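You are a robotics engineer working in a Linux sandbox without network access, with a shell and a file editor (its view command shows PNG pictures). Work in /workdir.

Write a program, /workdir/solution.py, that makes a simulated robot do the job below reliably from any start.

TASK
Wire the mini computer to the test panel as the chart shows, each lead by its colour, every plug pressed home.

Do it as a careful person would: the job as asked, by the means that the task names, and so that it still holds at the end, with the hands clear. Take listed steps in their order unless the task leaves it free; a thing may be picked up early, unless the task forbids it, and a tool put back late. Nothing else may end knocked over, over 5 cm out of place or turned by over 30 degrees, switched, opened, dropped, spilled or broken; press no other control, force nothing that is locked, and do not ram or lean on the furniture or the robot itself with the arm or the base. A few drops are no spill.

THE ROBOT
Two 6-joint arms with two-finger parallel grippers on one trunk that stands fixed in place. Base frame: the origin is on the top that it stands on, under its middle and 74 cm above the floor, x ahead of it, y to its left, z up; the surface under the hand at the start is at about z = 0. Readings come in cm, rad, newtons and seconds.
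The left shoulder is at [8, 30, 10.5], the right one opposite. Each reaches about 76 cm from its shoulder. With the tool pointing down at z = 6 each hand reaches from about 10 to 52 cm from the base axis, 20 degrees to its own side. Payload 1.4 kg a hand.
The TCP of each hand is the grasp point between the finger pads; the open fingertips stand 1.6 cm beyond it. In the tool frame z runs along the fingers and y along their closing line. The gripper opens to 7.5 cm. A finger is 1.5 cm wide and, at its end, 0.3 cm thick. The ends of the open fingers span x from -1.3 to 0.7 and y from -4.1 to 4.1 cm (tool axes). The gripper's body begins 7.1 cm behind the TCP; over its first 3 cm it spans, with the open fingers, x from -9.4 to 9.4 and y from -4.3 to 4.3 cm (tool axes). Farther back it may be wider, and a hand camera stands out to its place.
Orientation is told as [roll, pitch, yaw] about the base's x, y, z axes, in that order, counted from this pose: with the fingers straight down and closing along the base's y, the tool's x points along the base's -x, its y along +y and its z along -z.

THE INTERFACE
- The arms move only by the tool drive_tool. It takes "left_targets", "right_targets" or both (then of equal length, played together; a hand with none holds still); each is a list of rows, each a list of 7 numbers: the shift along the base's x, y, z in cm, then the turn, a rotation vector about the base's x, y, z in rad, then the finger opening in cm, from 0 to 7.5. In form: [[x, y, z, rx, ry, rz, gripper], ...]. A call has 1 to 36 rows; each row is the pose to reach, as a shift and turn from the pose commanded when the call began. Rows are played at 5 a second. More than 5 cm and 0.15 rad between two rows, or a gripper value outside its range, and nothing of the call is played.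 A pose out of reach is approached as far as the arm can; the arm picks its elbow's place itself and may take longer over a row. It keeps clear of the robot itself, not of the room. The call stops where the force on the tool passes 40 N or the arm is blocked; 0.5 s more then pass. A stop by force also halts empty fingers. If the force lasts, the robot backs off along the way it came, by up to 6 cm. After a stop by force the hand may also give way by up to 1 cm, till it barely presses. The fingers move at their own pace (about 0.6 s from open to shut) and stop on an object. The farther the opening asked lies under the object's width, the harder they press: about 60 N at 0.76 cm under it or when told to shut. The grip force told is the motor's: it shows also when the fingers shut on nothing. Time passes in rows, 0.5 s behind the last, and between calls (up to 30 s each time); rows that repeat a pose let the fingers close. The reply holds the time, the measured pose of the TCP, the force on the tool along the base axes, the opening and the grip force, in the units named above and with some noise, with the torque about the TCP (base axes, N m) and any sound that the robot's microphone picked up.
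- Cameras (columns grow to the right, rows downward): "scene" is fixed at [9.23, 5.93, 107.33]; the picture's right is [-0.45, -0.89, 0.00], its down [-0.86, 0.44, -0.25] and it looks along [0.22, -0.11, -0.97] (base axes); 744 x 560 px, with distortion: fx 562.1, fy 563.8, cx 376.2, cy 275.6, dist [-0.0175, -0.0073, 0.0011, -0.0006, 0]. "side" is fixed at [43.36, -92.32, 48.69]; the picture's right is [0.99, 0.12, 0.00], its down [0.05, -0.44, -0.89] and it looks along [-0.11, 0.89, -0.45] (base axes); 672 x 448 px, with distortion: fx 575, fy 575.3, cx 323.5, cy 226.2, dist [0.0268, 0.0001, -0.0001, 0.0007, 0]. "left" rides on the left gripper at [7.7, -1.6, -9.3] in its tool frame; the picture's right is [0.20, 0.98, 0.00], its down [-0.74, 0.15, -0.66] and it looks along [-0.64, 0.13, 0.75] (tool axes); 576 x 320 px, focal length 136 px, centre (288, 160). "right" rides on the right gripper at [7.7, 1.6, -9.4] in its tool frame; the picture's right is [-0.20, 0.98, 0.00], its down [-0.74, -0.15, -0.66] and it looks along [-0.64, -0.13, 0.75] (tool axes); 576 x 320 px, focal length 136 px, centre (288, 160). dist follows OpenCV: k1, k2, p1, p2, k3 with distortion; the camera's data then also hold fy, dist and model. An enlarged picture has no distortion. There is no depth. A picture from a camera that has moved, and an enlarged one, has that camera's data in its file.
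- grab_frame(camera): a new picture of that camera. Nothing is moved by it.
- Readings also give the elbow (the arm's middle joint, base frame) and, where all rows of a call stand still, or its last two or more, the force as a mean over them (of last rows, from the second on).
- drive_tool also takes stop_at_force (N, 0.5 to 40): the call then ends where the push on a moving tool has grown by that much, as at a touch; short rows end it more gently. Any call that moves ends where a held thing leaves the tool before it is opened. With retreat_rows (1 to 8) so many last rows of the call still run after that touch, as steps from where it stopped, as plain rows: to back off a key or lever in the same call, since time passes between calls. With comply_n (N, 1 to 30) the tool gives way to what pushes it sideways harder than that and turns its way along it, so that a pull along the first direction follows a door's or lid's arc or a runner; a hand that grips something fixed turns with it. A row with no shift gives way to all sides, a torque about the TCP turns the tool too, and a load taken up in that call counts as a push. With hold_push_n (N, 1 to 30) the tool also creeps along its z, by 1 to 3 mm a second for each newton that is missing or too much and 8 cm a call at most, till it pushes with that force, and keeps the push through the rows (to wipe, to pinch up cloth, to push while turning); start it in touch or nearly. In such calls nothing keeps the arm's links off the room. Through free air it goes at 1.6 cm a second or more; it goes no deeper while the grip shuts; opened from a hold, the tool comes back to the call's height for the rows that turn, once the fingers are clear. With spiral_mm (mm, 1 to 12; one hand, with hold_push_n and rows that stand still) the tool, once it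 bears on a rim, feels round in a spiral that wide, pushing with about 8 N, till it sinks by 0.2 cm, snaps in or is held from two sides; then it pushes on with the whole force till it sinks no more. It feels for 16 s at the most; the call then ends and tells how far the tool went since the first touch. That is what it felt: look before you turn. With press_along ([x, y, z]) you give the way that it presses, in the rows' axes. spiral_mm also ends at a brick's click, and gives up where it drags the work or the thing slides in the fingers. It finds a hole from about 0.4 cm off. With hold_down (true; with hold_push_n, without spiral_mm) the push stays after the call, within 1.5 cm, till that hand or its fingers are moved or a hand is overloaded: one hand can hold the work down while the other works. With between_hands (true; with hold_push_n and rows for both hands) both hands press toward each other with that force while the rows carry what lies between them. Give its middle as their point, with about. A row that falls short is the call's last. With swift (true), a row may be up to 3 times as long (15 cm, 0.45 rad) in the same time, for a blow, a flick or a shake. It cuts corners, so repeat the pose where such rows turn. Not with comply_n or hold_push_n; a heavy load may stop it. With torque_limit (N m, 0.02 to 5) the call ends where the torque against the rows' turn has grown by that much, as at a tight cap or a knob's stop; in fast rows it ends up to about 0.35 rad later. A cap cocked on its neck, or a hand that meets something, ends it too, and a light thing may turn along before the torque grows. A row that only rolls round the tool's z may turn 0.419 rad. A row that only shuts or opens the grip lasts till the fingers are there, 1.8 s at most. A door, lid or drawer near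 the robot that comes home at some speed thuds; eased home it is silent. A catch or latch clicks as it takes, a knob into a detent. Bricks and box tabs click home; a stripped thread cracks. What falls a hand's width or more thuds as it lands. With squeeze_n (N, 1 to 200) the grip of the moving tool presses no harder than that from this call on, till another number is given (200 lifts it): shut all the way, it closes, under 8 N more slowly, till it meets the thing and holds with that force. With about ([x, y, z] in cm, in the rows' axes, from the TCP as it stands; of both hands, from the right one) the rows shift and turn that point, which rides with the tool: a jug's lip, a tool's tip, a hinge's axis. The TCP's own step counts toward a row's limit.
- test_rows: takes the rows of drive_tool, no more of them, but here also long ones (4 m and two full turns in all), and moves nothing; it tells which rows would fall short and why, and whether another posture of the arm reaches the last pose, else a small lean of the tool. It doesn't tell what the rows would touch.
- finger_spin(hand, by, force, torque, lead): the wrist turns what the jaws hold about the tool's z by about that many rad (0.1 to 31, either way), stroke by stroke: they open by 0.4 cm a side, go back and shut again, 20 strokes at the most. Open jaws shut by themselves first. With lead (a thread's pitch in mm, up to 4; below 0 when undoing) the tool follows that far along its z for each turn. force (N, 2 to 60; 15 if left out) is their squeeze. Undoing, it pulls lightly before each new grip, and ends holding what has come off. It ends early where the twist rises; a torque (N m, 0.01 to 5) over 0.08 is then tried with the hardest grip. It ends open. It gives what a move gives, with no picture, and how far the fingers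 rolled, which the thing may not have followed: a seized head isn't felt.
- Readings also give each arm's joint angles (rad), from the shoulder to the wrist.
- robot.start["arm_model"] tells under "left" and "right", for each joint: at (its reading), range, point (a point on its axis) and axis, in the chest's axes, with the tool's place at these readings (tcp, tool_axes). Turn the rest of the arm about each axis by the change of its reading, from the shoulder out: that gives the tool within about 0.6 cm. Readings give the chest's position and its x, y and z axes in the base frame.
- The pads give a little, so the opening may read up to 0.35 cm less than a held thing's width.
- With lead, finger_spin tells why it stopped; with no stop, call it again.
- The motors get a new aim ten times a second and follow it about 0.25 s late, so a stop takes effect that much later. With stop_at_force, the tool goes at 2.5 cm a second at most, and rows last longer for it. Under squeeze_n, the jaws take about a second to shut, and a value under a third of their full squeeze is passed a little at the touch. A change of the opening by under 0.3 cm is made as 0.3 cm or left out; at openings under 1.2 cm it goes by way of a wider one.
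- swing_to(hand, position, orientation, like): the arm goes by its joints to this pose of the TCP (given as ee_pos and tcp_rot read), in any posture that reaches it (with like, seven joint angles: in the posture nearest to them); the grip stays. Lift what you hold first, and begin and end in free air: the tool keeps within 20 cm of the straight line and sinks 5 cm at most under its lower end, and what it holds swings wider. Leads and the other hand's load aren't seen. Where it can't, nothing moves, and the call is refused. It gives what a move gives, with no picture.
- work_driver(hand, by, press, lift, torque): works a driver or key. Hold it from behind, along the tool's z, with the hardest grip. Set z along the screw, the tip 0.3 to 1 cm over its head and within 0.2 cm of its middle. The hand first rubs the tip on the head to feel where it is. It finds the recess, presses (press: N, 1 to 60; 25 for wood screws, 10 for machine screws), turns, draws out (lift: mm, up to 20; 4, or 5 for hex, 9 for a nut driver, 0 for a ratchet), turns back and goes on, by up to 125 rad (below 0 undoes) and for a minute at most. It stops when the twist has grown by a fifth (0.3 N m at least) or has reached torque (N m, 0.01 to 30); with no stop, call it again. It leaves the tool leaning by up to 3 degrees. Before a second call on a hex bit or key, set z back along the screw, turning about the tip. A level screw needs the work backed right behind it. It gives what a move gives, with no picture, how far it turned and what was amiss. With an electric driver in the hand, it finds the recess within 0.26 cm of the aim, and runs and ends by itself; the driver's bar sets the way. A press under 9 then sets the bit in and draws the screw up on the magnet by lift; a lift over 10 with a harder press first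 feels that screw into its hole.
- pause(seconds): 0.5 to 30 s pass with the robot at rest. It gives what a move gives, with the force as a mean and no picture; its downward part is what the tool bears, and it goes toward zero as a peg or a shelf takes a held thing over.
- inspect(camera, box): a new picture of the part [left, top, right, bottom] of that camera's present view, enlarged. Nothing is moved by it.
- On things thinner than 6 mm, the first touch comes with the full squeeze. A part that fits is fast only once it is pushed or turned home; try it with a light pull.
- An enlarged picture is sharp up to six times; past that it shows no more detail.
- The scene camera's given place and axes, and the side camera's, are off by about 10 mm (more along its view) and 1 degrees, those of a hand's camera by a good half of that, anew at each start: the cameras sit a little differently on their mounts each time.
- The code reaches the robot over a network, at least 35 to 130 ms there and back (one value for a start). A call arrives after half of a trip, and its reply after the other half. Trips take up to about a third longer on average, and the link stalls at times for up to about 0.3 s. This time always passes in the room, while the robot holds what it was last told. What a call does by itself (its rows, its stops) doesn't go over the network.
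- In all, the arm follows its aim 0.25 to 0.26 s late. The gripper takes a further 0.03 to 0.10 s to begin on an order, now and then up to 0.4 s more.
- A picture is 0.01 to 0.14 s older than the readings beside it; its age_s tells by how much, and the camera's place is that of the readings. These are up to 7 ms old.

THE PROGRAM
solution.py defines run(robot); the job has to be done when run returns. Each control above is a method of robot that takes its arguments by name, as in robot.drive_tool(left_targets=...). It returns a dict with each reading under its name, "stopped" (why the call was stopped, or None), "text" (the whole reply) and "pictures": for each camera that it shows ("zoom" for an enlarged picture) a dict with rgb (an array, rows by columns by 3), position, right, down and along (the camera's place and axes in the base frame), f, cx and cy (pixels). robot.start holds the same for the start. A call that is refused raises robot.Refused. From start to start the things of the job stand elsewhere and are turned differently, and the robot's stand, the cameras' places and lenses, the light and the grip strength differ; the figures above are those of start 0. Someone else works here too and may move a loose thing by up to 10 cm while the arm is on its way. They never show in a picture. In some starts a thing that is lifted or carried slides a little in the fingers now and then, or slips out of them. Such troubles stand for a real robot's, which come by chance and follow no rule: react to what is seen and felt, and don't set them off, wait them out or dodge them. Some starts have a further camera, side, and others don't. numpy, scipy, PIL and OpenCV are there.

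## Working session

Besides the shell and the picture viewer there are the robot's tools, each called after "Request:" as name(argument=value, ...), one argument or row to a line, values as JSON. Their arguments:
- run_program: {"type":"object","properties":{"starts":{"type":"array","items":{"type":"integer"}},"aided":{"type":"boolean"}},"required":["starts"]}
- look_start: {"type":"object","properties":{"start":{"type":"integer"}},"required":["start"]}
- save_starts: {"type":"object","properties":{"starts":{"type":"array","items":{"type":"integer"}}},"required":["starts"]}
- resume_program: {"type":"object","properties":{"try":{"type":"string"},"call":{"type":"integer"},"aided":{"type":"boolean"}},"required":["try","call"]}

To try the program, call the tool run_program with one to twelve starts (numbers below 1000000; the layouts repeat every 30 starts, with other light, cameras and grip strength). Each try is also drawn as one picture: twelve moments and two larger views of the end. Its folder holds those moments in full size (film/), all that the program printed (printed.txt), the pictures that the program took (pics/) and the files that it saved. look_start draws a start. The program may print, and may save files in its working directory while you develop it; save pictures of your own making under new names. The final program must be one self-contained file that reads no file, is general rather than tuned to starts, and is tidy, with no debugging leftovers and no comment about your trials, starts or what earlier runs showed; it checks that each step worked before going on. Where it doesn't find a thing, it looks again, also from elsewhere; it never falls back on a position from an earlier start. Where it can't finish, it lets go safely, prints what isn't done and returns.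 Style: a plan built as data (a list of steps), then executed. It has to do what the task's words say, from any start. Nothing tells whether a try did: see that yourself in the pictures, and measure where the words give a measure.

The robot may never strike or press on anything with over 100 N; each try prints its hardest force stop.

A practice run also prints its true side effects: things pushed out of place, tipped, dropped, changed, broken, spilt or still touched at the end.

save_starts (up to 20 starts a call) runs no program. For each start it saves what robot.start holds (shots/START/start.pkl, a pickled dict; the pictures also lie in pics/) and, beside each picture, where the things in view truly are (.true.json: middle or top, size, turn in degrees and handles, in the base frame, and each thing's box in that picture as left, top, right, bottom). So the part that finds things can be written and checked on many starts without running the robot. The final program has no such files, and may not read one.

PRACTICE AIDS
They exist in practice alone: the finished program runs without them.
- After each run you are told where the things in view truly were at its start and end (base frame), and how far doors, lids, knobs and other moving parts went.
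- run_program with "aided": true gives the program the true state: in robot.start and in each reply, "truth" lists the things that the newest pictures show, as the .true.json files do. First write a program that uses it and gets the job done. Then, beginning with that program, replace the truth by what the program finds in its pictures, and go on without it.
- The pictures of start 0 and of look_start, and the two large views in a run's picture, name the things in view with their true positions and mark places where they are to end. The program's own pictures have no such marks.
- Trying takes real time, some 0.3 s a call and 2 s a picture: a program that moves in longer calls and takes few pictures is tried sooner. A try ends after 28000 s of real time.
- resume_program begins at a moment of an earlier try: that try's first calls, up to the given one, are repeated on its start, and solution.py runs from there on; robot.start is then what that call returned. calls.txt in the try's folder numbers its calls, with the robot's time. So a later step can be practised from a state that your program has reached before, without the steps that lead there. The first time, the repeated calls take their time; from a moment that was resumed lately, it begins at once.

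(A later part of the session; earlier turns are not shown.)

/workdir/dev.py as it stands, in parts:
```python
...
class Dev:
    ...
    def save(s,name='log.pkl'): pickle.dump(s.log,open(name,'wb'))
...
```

View /workdir/runs/056_start230/film.png

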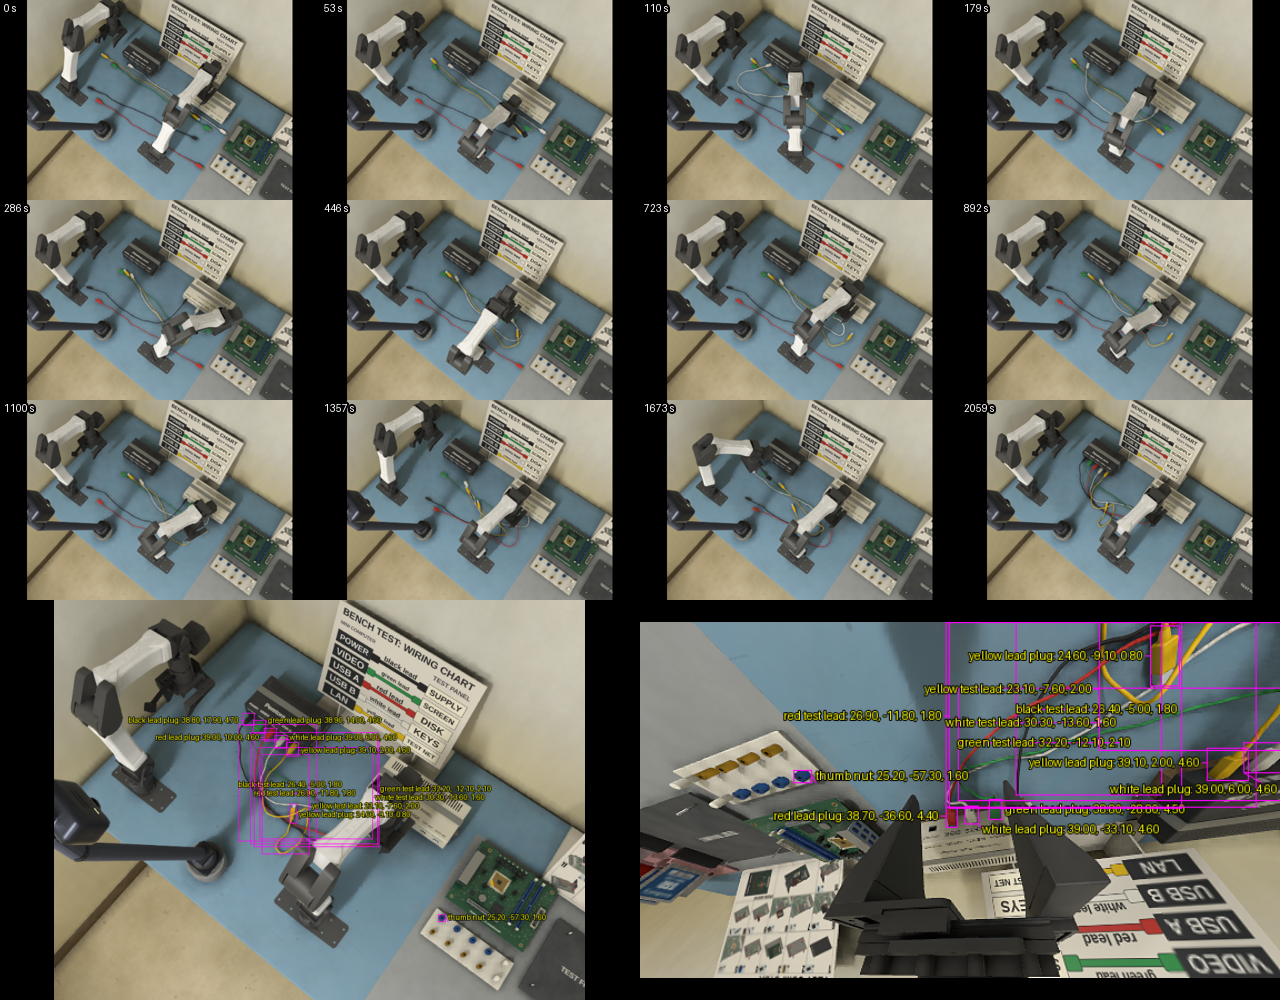

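View /workdir/runs/056_start236/film.png

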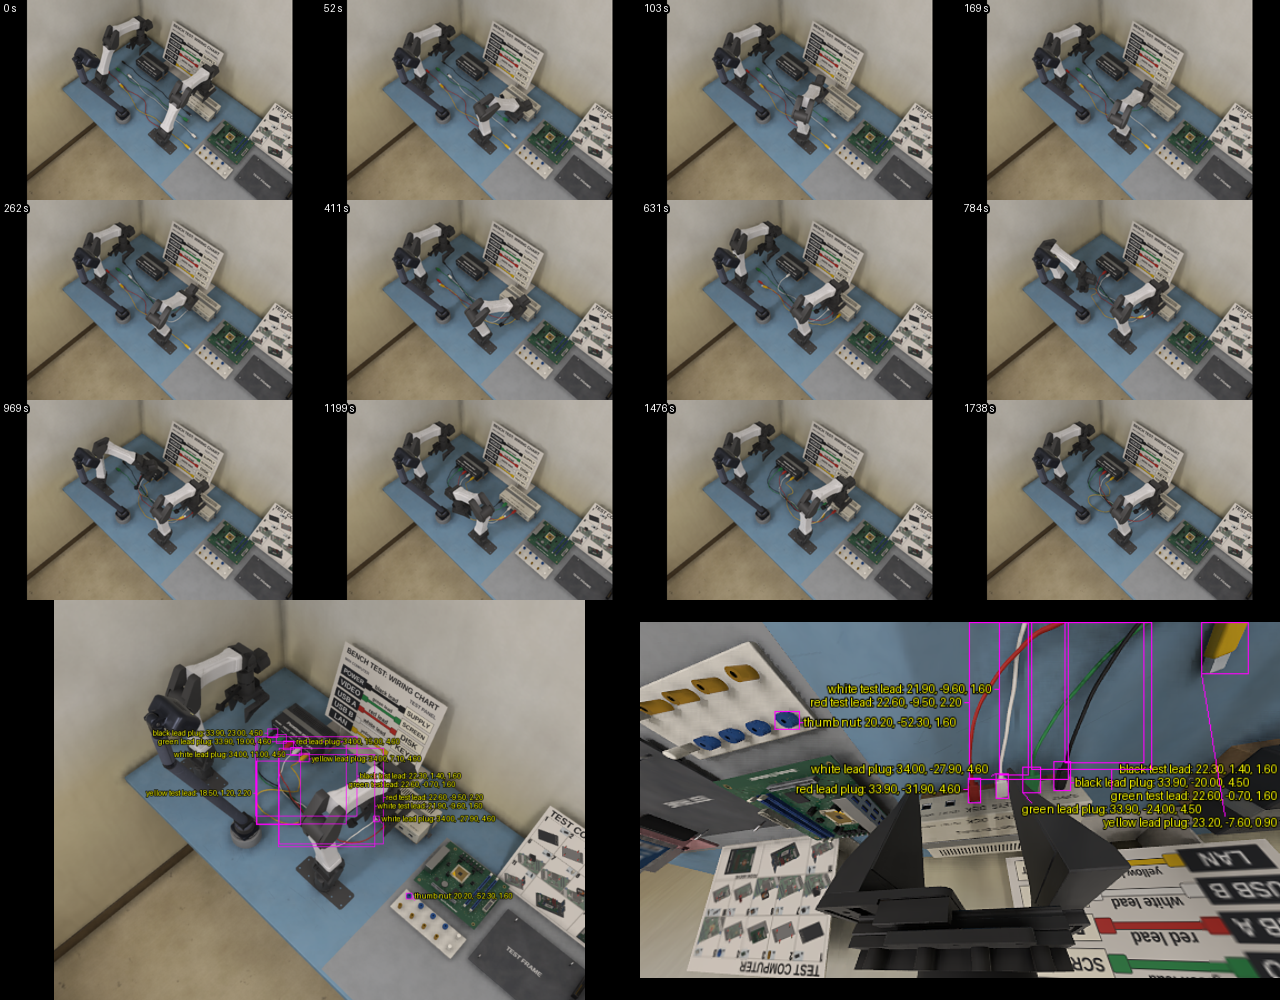

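Request:
run_program(
  starts=[210,233,234,235,237,238],
)

```text
start 210: the program ran to its end; ended at 831 s after 474 calls; force stops 0; side effects: none; picture: runs/057_start210/film.png
truly, at the start (base frame, cm): black test lead middle [31.4, -11.6, 0.3]; black lead plug middle [27.5, 20.1, 0.6], turned 0.0 degrees; black lead plug middle [35.6, -43.4, 0.6], turned -173.0 degrees; green test lead middle [29.7, -3.6, 0.3]; green lead plug middle [33.8, 28.4, 0.6], turned -5.0 degrees; green lead plug middle [26.5, -35.6, 0.6], turned 174.0 degrees; red test lead middle [16.7, -7.5, 0.2]; red lead plug middle [14.5, 24.8, 0.5], turned 4.0 degrees; red lead plug middle [19.0, -39.9, 0.5], turned -176.0 degrees; white test lead middle [33.6, -1.3, 0.3]; white lead plug middle [29.3, 30.7, 0.5], turned 3.0 degrees; white lead plug middle [37.9, -33.3, 0.5], turned -172.0 degrees; yellow test lead middle [22.2, -9.9, 0.3]; yellow lead plug middle [21.7, 22.6, 0.6], turned 1.0 degrees; yellow lead plug middle [22.7, -42.4, 0.6], turned -179.0 degrees; spacer middle [20.8, -52.3, 1.7], turned -90.0 degrees
truly, at the end (base frame, cm): black test lead middle [28.0, -1.4, 1.4]; black lead plug middle [38.9, 23.0, 4.5], turned -90.0 degrees; black lead plug middle [38.9, -20.0, 4.6], turned -90.0 degrees; green test lead middle [26.4, -2.8, 1.6]; green lead plug middle [38.9, 19.0, 4.5], turned -90.0 degrees; green lead plug middle [38.9, -24.0, 4.6], turned -90.0 degrees; red test lead middle [27.1, -8.8, 2.2]; red lead plug middle [39.0, 15.0, 4.5], turned -90.0 degrees; red lead plug middle [39.0, -32.0, 4.6], turned -91.0 degrees; white test lead middle [25.7, -6.1, 1.6]; white lead plug middle [39.0, 11.0, 4.6], turned -90.0 degrees;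 white lead plug middle [39.0, -28.0, 4.6], turned -90.0 degrees; yellow test lead middle [26.3, -13.8, 1.6]; yellow lead plug middle [39.1, 7.0, 4.6], turned -90.0 degrees; yellow lead plug middle [39.1, -36.0, 4.6], turned -90.0 degrees; thumb nut middle [25.2, -52.3, 1.6], turned 180.0 degrees
All ten plugs are home.

start 233: the program ran to its end; ended at 898 s after 505 calls; force stops 4, the hardest at 40 N; side effects: none; picture: runs/057_start233/film.png
truly, at the start (base frame, cm): black test lead middle [26.3, 0.4, 0.3]; black lead plug middle [28.3, 32.4, 0.6], turned -5.0 degrees; black lead plug middle [24.2, -31.5, 0.6], turned -177.0 degrees; green test lead middle [36.4, 0.9, 0.3]; green lead plug middle [38.8, 32.9, 0.6], turned -8.0 degrees; green lead plug middle [33.9, -31.1, 0.6], turned 173.0 degrees; red test lead middle [18.5, 4.1, 0.2]; red lead plug middle [18.8, 36.5, 0.5], turned -1.0 degrees; red lead plug middle [18.1, -28.4, 0.5], turned 179.0 degrees; white test lead middle [38.6, -13.4, 0.2]; white lead plug middle [38.8, 18.9, 0.5], turned 2.0 degrees; white lead plug middle [35.8, -45.5, 0.5], turned 171.0 degrees; yellow test lead middle [25.3, -10.4, 0.3]; yellow lead plug middle [22.7, 21.5, 0.6], turned -1.0 degrees; yellow lead plug middle [28.5, -42.3, 0.6], turned -175.0 degrees; thumb nut middle [25.2, -52.3, 1.6], turned 180.0 degrees
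truly, at the end (base frame, cm): black test lead middle [26.9, 0.7, 1.6]; black lead plug middle [38.9, 23.0, 4.6], turned -90.0 degrees; black lead plug middle [38.9, -20.0, 4.6], turned -90.0 degrees; green test lead middle [26.6, -1.3, 1.8]; green lead plug middle [38.9, 19.0, 4.6], turned -90.0 degrees; green lead plug middle [38.9, -24.0, 4.5], turned -90.0 degrees; red test lead middle [27.2, -8.2, 1.8]; red lead plug middle [39.0, 15.0, 4.5], turned -90.0 degrees; red lead plug middle [39.0, -32.0, 4.6], turned -91.0 degrees; white test lead middle [26.8, -11.6, 2.1]; white lead plug middle [39.0, 11.0, 4.6], turned -89.0 degrees; white lead plug middle [39.0, -28.0, 4.6], turned -90.0 degrees; yellow test lead middle [27.6, -11.9, 1.7]; yellow lead plug middle [39.1, 7.0, 4.6], turned -90.0 degrees; yellow lead plug middle [39.0, -36.0, 4.6], turned -91.0 degrees; thumb nut middle [25.2, -52.3, 1.6], turned 180.0 degrees
The right hand was to plug the green lead into SCREEN, but: the plug sits askew in the fingers
The left hand was to plug the white lead into USB B, but: the lead is out of reach there
All ten plugs are home.

start 234: the program ran to its end; ended at 770 s after 450 calls; force stops 1, the hardest at 40 N; side effects: none; picture: runs/057_start234/film.png
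truly, at the start (base frame, cm): black test lead middle [21.3, -0.3, 0.3]; black lead plug middle [26.4, 31.2, 0.6], turned -1.0 degrees; black lead plug middle [16.2, -31.7, 0.6], turned -179.0 degrees; green test lead middle [34.7, -8.5, 0.3]; green lead plug middle [35.2, 23.8, 0.6], turned -1.0 degrees; green lead plug middle [34.4, -40.9, 0.6], turned 179.0 degrees; red test lead middle [17.8, -11.4, 0.3]; red lead plug middle [17.0, 20.6, 0.5], turned 3.0 degrees; red lead plug middle [17.9, -43.5, 0.5], turned 172.0 degrees; white test lead middle [29.7, -9.4, 0.2]; white lead plug middle [28.8, 23.1, 0.5], turned 2.0 degrees; white lead plug middle [30.7, -41.8, 0.5], turned -178.0 degrees; yellow test lead middle [22.3, -8.5, 0.3]; yellow lead plug middle [22.8, 23.8, 0.6], turned -1.0 degrees; yellow lead plug middle [21.9, -40.8, 0.6], turned 179.0 degrees; thumb nut middle [25.2, -52.3, 1.6], turned 180.0 degrees
truly, at the end (base frame, cm): black test lead middle [26.2, 1.2, 1.7]; black lead plug middle [38.9, -20.0, 4.4], turned -90.0 degrees; green test lead middle [26.5, -2.4, 1.5]; green lead plug middle [38.9, 19.0, 4.5], turned -90.0 degrees; green lead plug middle [38.9, -24.0, 4.5], turned -90.0 degrees; red test lead middle [27.2, -8.9, 2.3]; red lead plug middle [39.0, 15.0, 4.5], turned -90.0 degrees; red lead plug middle [39.0, -32.0, 4.6], turned -90.0 degrees; white test lead middle [26.0, -7.9, 1.5]; white lead plug middle [39.0, 11.0, 4.5], turned -91.0 degrees; white lead plug middle [39.0, -28.1, 4.6], turned -89.0 degrees; yellow test lead middle [26.2, -13.1, 1.7]; yellow lead plug middle [39.0, 7.0, 4.5], turned -90.0 degrees; yellow lead plug middle [39.0, -36.0, 4.6], turned -91.0 degrees; thumb nut middle [25.2, -52.3, 1.6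], turned 180.0 degrees; spacer middle [20.8, -52.3, 1.7], turned -90.0 degrees
All ten plugs are home.

start 235: the program ran to its end; ended at 972 s after 574 calls; force stops 1, the hardest at 40 N; side effects: none; picture: runs/057_start235/film.png
truly, at the start (base frame, cm): black test lead middle [38.9, 3.4, 0.3]; black lead plug middle [39.2, 35.7, 0.6], turned 2.0 degrees; black lead plug middle [38.4, -29.0, 0.6], turned 179.0 degrees; green test lead middle [33.6, 1.7, 0.3]; green lead plug middle [33.7, 34.1, 0.6], turned -1.0 degrees; green lead plug middle [33.5, -30.5, 0.6], turned 171.0 degrees; red test lead middle [12.4, -11.2, 0.2]; red lead plug middle [14.1, 21.2, 0.5], turned -3.0 degrees; red lead plug middle [10.7, -43.6, 0.5], turned 177.0 degrees; white test lead middle [33.9, -9.3, 0.2]; white lead plug middle [37.8, 22.7, 0.5], turned -7.0 degrees; white lead plug middle [29.0, -41.2, 0.5], turned 174.0 degrees; yellow test lead middle [23.3, -6.6, 0.3]; yellow lead plug middle [21.5, 25.8, 0.6], turned 3.0 degrees; yellow lead plug middle [25.2, -39.1, 0.6], turned -177.0 degrees; thumb nut middle [25.2, -52.3, 1.6], turned 180.0 degrees
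truly, at the end (base frame, cm): black test lead middle [26.8, 2.1, 1.6]; black lead plug middle [38.9, 23.0, 4.6], turned -90.0 degrees; black lead plug middle [38.9, -20.0, 4.6], turned -90.0 degrees; green test lead middle [27.0, -0.9, 1.5]; green lead plug middle [38.9, 19.0, 4.5], turned -90.0 degrees; green lead plug middle [38.9, -23.9, 4.5], turned -91.0 degrees; red test lead middle [27.3, -8.6, 1.9]; red lead plug middle [39.0, 15.0, 4.5], turned -90.0 degrees; red lead plug middle [39.0, -31.9, 4.6], turned -91.0 degrees; white test lead middle [26.8, -6.9, 1.6]; white lead plug middle [39.0, 11.0, 4.5], turned -90.0 degrees; white lead plug middle [39.0, -28.0, 4.6], turned -89.0 degrees; yellow test lead middle [26.3, -14.0, 1.6]; yellow lead plug middle [39.0, 7.0, 4.5], turned -90.0 degrees; yellow lead plug middle [39.0, -36.0, 4.6], turned -90.0 degrees; thumb nut middle [25.2, -52.3, 1.6], turned 180.0 degrees
The left hand was to plug the black lead into POWER, but: the lead is out of reach there
All ten plugs are home.

start 237: the program ran to its end; ended at 1081 s after 616 calls; force stops 0; side effects: none; picture: runs/057_start237/film.png
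truly, at the start (base frame, cm): black test lead middle [26.3, 0.2, 0.3]; black lead plug middle [28.3, 32.4, 0.6], turned -3.0 degrees; black lead plug middle [24.4, -32.1, 0.6], turned 177.0 degrees; green test lead middle [38.0, 2.9, 0.3]; green lead plug middle [39.8, 34.9, 0.6], turned -4.0 degrees; green lead plug middle [35.5, -28.9, 0.8], turned 176.0 degrees; red test lead middle [17.5, -9.4, 0.2]; red lead plug middle [16.7, 23.0, 0.5], turned 1.0 degrees; red lead plug middle [18.2, -41.9, 0.5], turned -179.0 degrees; white test lead middle [35.1, -12.9, 0.2]; white lead plug middle [36.0, 19.4, 0.5], turned -1.0 degrees; white lead plug middle [34.8, -45.4, 0.5], turned 179.0 degrees; yellow test lead middle [23.4, -11.3, 0.3]; yellow lead plug middle [22.9, 21.2, 0.6], turned 1.0 degrees; yellow lead plug middle [23.9, -43.8, 0.6], turned -179.0 degrees; spacer middle [20.8, -52.3, 1.7], turned -90.0 degrees
truly, at the end (base frame, cm): black test lead middle [26.5, 0.0, 2.0]; black lead plug middle [38.9, 23.0, 4.5], turned 167.0 degrees; black lead plug middle [38.9, -20.0, 4.5], turned -90.0 degrees; green test lead middle [26.6, -1.3, 1.8]; green lead plug middle [38.9, 19.0, 4.5], turned -90.0 degrees; green lead plug middle [38.9, -23.9, 4.5], turned -91.0 degrees; red test lead middle [27.4, -8.7, 2.3]; red lead plug middle [39.0, 14.9, 4.5], turned -89.0 degrees; red lead plug middle [39.0, -32.0, 4.6], turned -92.0 degrees; white test lead middle [26.3, -8.9, 1.6]; white lead plug middle [39.0, 11.0, 4.5], turned -90.0 degrees; white lead plug middle [39.0, -28.0, 4.6], turned -90.0 degrees; yellow test lead middle [27.0, -13.3, 1.7]; yellow lead plug middle [39.0, 7.0, 4.5], turned -90.0 degrees; yellow lead plug middle [39.0, -36.0, 4.6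], turned -91.0 degrees; thumb nut middle [25.2, -52.3, 1.6], turned 180.0 degrees
The right hand was to plug the white lead into KEYS, but: stopped in row 5 (right hand): the held thing left the tool; the commanded pose is now the measured one
The right hand was to plug the black lead into SUPPLY, but: another cord hangs over the plug
The right hand was to plug the black lead into SUPPLY, but: the fingers did not close on the lead alone
The right hand was to plug the black lead into SUPPLY, but: another cord hangs over the plug
The right hand was to plug the black lead into SUPPLY, but: the lead is not where it was
All ten plugs are home.

start 238: the program ran to its end; ended at 1260 s after 747 calls; force stops 0; side effects: none; picture: runs/057_start238/film.png
truly, at the start (base frame, cm): black test lead middle [23.3, -1.1, 0.3]; black lead plug middle [20.8, 31.2, 0.6], turned 4.0 degrees; black lead plug middle [25.9, -33.4, 0.6], turned -175.0 degrees; green test lead middle [37.2, -2.1, 0.3]; green lead plug middle [36.8, 30.3, 0.6], turned -2.0 degrees; green lead plug middle [37.3, -34.4, 0.6], turned -180.0 degrees; red test lead middle [16.4, -10.3, 0.2]; red lead plug middle [16.3, 22.1, 0.5], turned 0.0 degrees; red lead plug middle [16.5, -42.8, 0.5], turned -180.0 degrees; white test lead middle [32.5, -12.3, 0.3]; white lead plug middle [38.0, 19.2, 0.5], turned -19.0 degrees; white lead plug middle [26.4, -43.8, 0.5], turned 172.0 degrees; yellow test lead middle [26.5, -13.1, 0.3]; yellow lead plug middle [23.1, 19.2, 0.6], turned 5.0 degrees; yellow lead plug middle [30.9, -45.3, 0.6], turned -172.0 degrees; spacer middle [20.8, -52.3, 1.7], turned -90.0 degrees
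truly, at the end (base frame, cm): black test lead middle [26.3, 0.2, 1.5]; black lead plug middle [38.9, 23.0, 4.5], turned -90.0 degrees; black lead plug middle [38.9, -20.0, 4.5], turned -90.0 degrees; green test lead middle [29.1, -2.8, 1.5]; green lead plug middle [38.9, 19.0, 4.5], turned -90.0 degrees; green lead plug middle [38.9, -24.0, 4.5], turned -91.0 degrees; red test lead middle [27.2, -8.8, 1.9]; red lead plug middle [39.0, 15.0, 4.5], turned -90.0 degrees; red lead plug middle [39.0, -32.0, 4.5], turned -91.0 degrees; white test lead middle [27.8, -8.0, 1.6]; white lead plug middle [39.0, 11.0, 4.6], turned -92.0 degrees; white lead plug middle [39.0, -28.0, 4.6], turned -89.0 degrees; yellow test lead middle [27.3, -14.0, 1.6]; yellow lead plug middle [39.1, 7.0, 4.6], turned -90.0 degrees; yellow lead plug middle [39.0, -36.0, 4.6], turned -91.0 degrees; thumb nut middle [25.2, -52.3, 1.6], turned 180.0 degrees
The right hand was to plug the green lead into SCREEN, but: stopped in row 1 (right hand): the held thing left the tool; the commanded pose is now the measured one
The right hand was to plug the green lead into SCREEN, but: the lead is out of reach there
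The left hand was to plug the white lead into USB B, but: the fingers did not close on the lead alone
The left hand was to plug the white lead into USB B, but: the lead is not where it was
The left hand was to plug the white lead into USB B, but: another cord lies along it
The left hand was to plug the white lead into USB B, but: the lead is not where it was
The left hand was to plug the white lead into USB B, but: the lead is not where it was
The left hand was to plug the white lead into USB B, but: the lead is not where it was
The left hand was to plug the yellow lead into LAN, but: the fingers did not close on the lead alone
The left hand was to plug the red lead into USB A, but: the fingers did not close on the lead alone
All ten plugs are home.
```

```bash
cd /workdir && python3 - <<'EOF'
from PIL import Image
import glob,os
fs=sorted(glob.glob('runs/056_start228/pics/*.png')); print([os.path.basename(f) for f in fs[-4:]])
ims=[Image.open(f).convert('RGB') for f in fs[-2:]]
w=max(i.width for i in ims); out=Image.new('RGB',(w,sum(i.height for i in ims))); y=0
for i in ims: out.paste(i,(0,y)); y+=i.height
out.save('v/a.png')
EOF
```

```text
['511_zoom.png', '512_zoom.png', '516_zoom.png', '520_zoom.png']
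```

View /workdir/v/a.png

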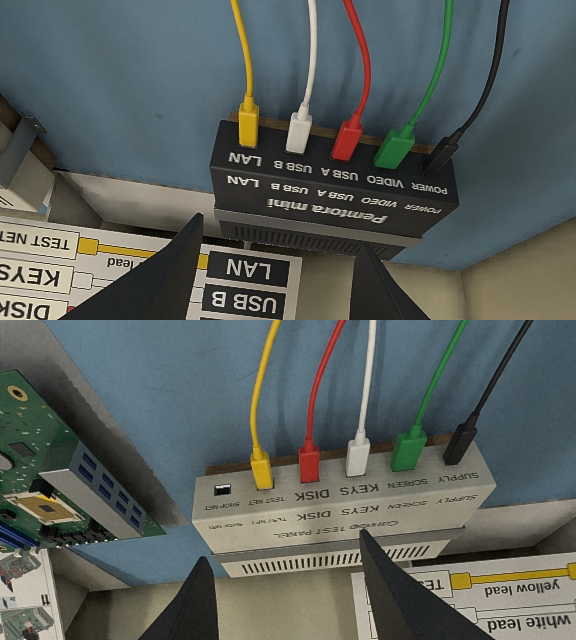

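```bash
cd /workdir && python3 - <<'EOF'
from PIL import Image
import glob,os
fs=sorted(glob.glob('runs/057_start234/pics/*.png'))
ims=[Image.open(f).convert('RGB') for f in fs[-2:]]
w=max(i.width for i in ims); out=Image.new('RGB',(w,sum(i.height for i in ims))); y=0
for i in ims: out.paste(i,(0,y)); y+=i.height
out.save('v/a.png')
EOF
cmp solution.py runs/057_start234/solution.py && cmp solution.py runs/055_start212/solution.py && echo same; grep -n "^import\|^from" solution.py
```

```text
same
6:import collections
7:import contextlib
8:import functools
9:import itertools
11:import cv2
12:import numpy as np
13:from scipy.spatial.transform import Rotation
```

View /workdir/v/a.png

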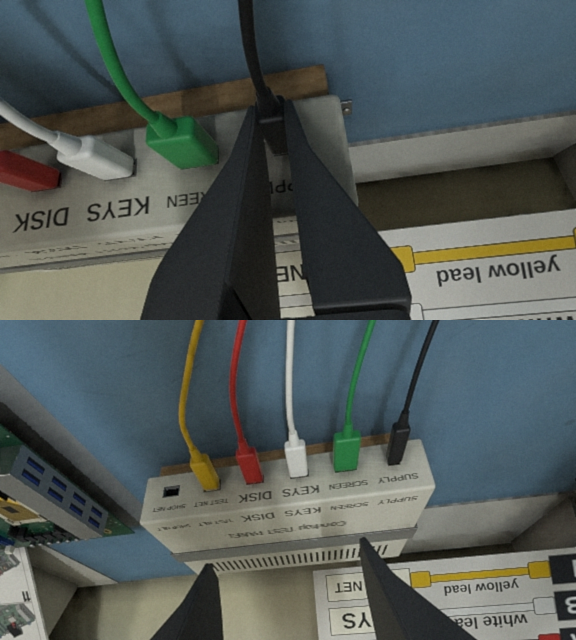

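```bash
cd /workdir && python3 - <<'EOF'
from PIL import Image
import glob,os
fs=sorted(glob.glob('runs/057_start234/pics/*.png'))[-10:-4]
out=Image.new('RGB',(576*2,320*3))
for k,f in enumerate(fs): out.paste(Image.open(f).convert('RGB').resize((576,320)),(576*(k%2),320*(k//2)))
out.save('v/a.png')
EOF
```

```text
(no output)
```

View /workdir/v/a.png

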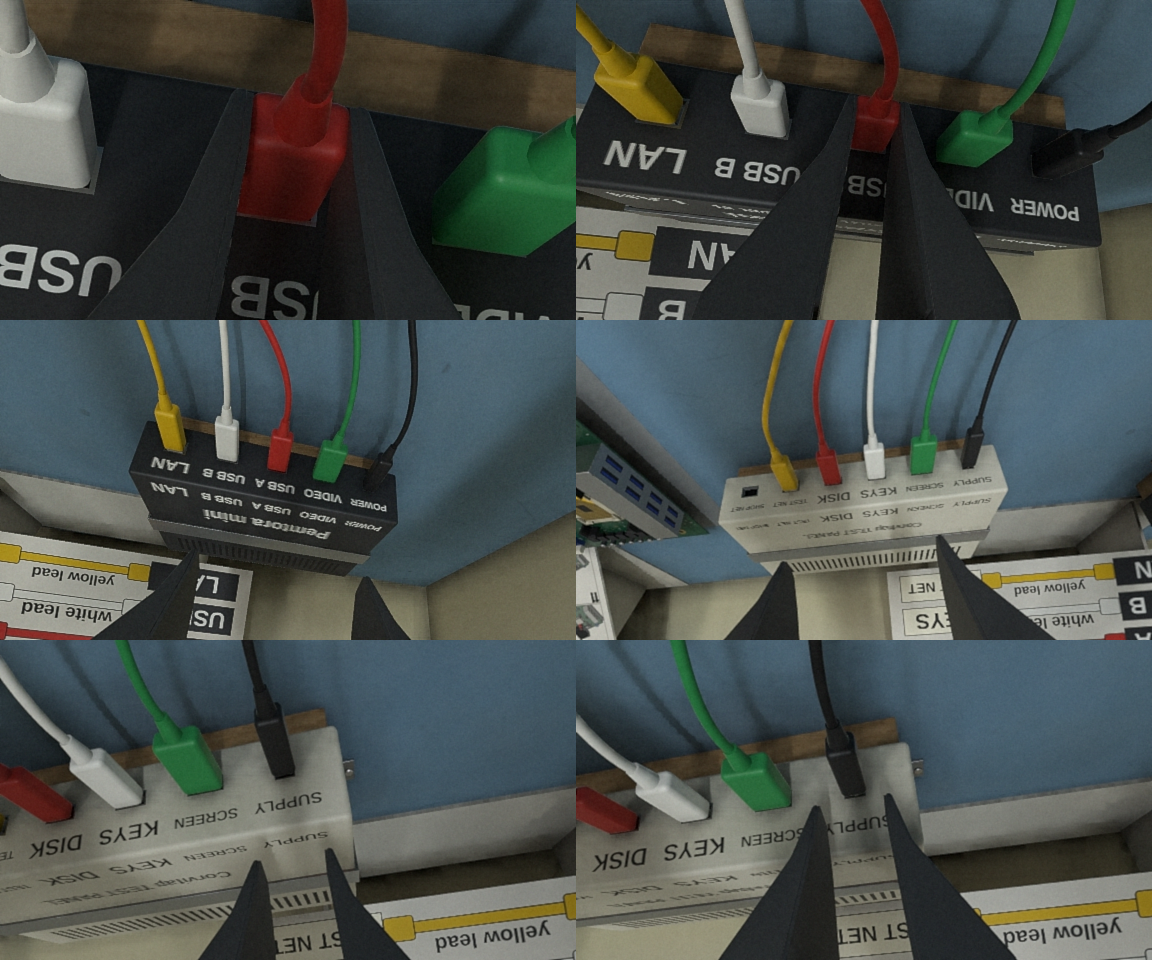

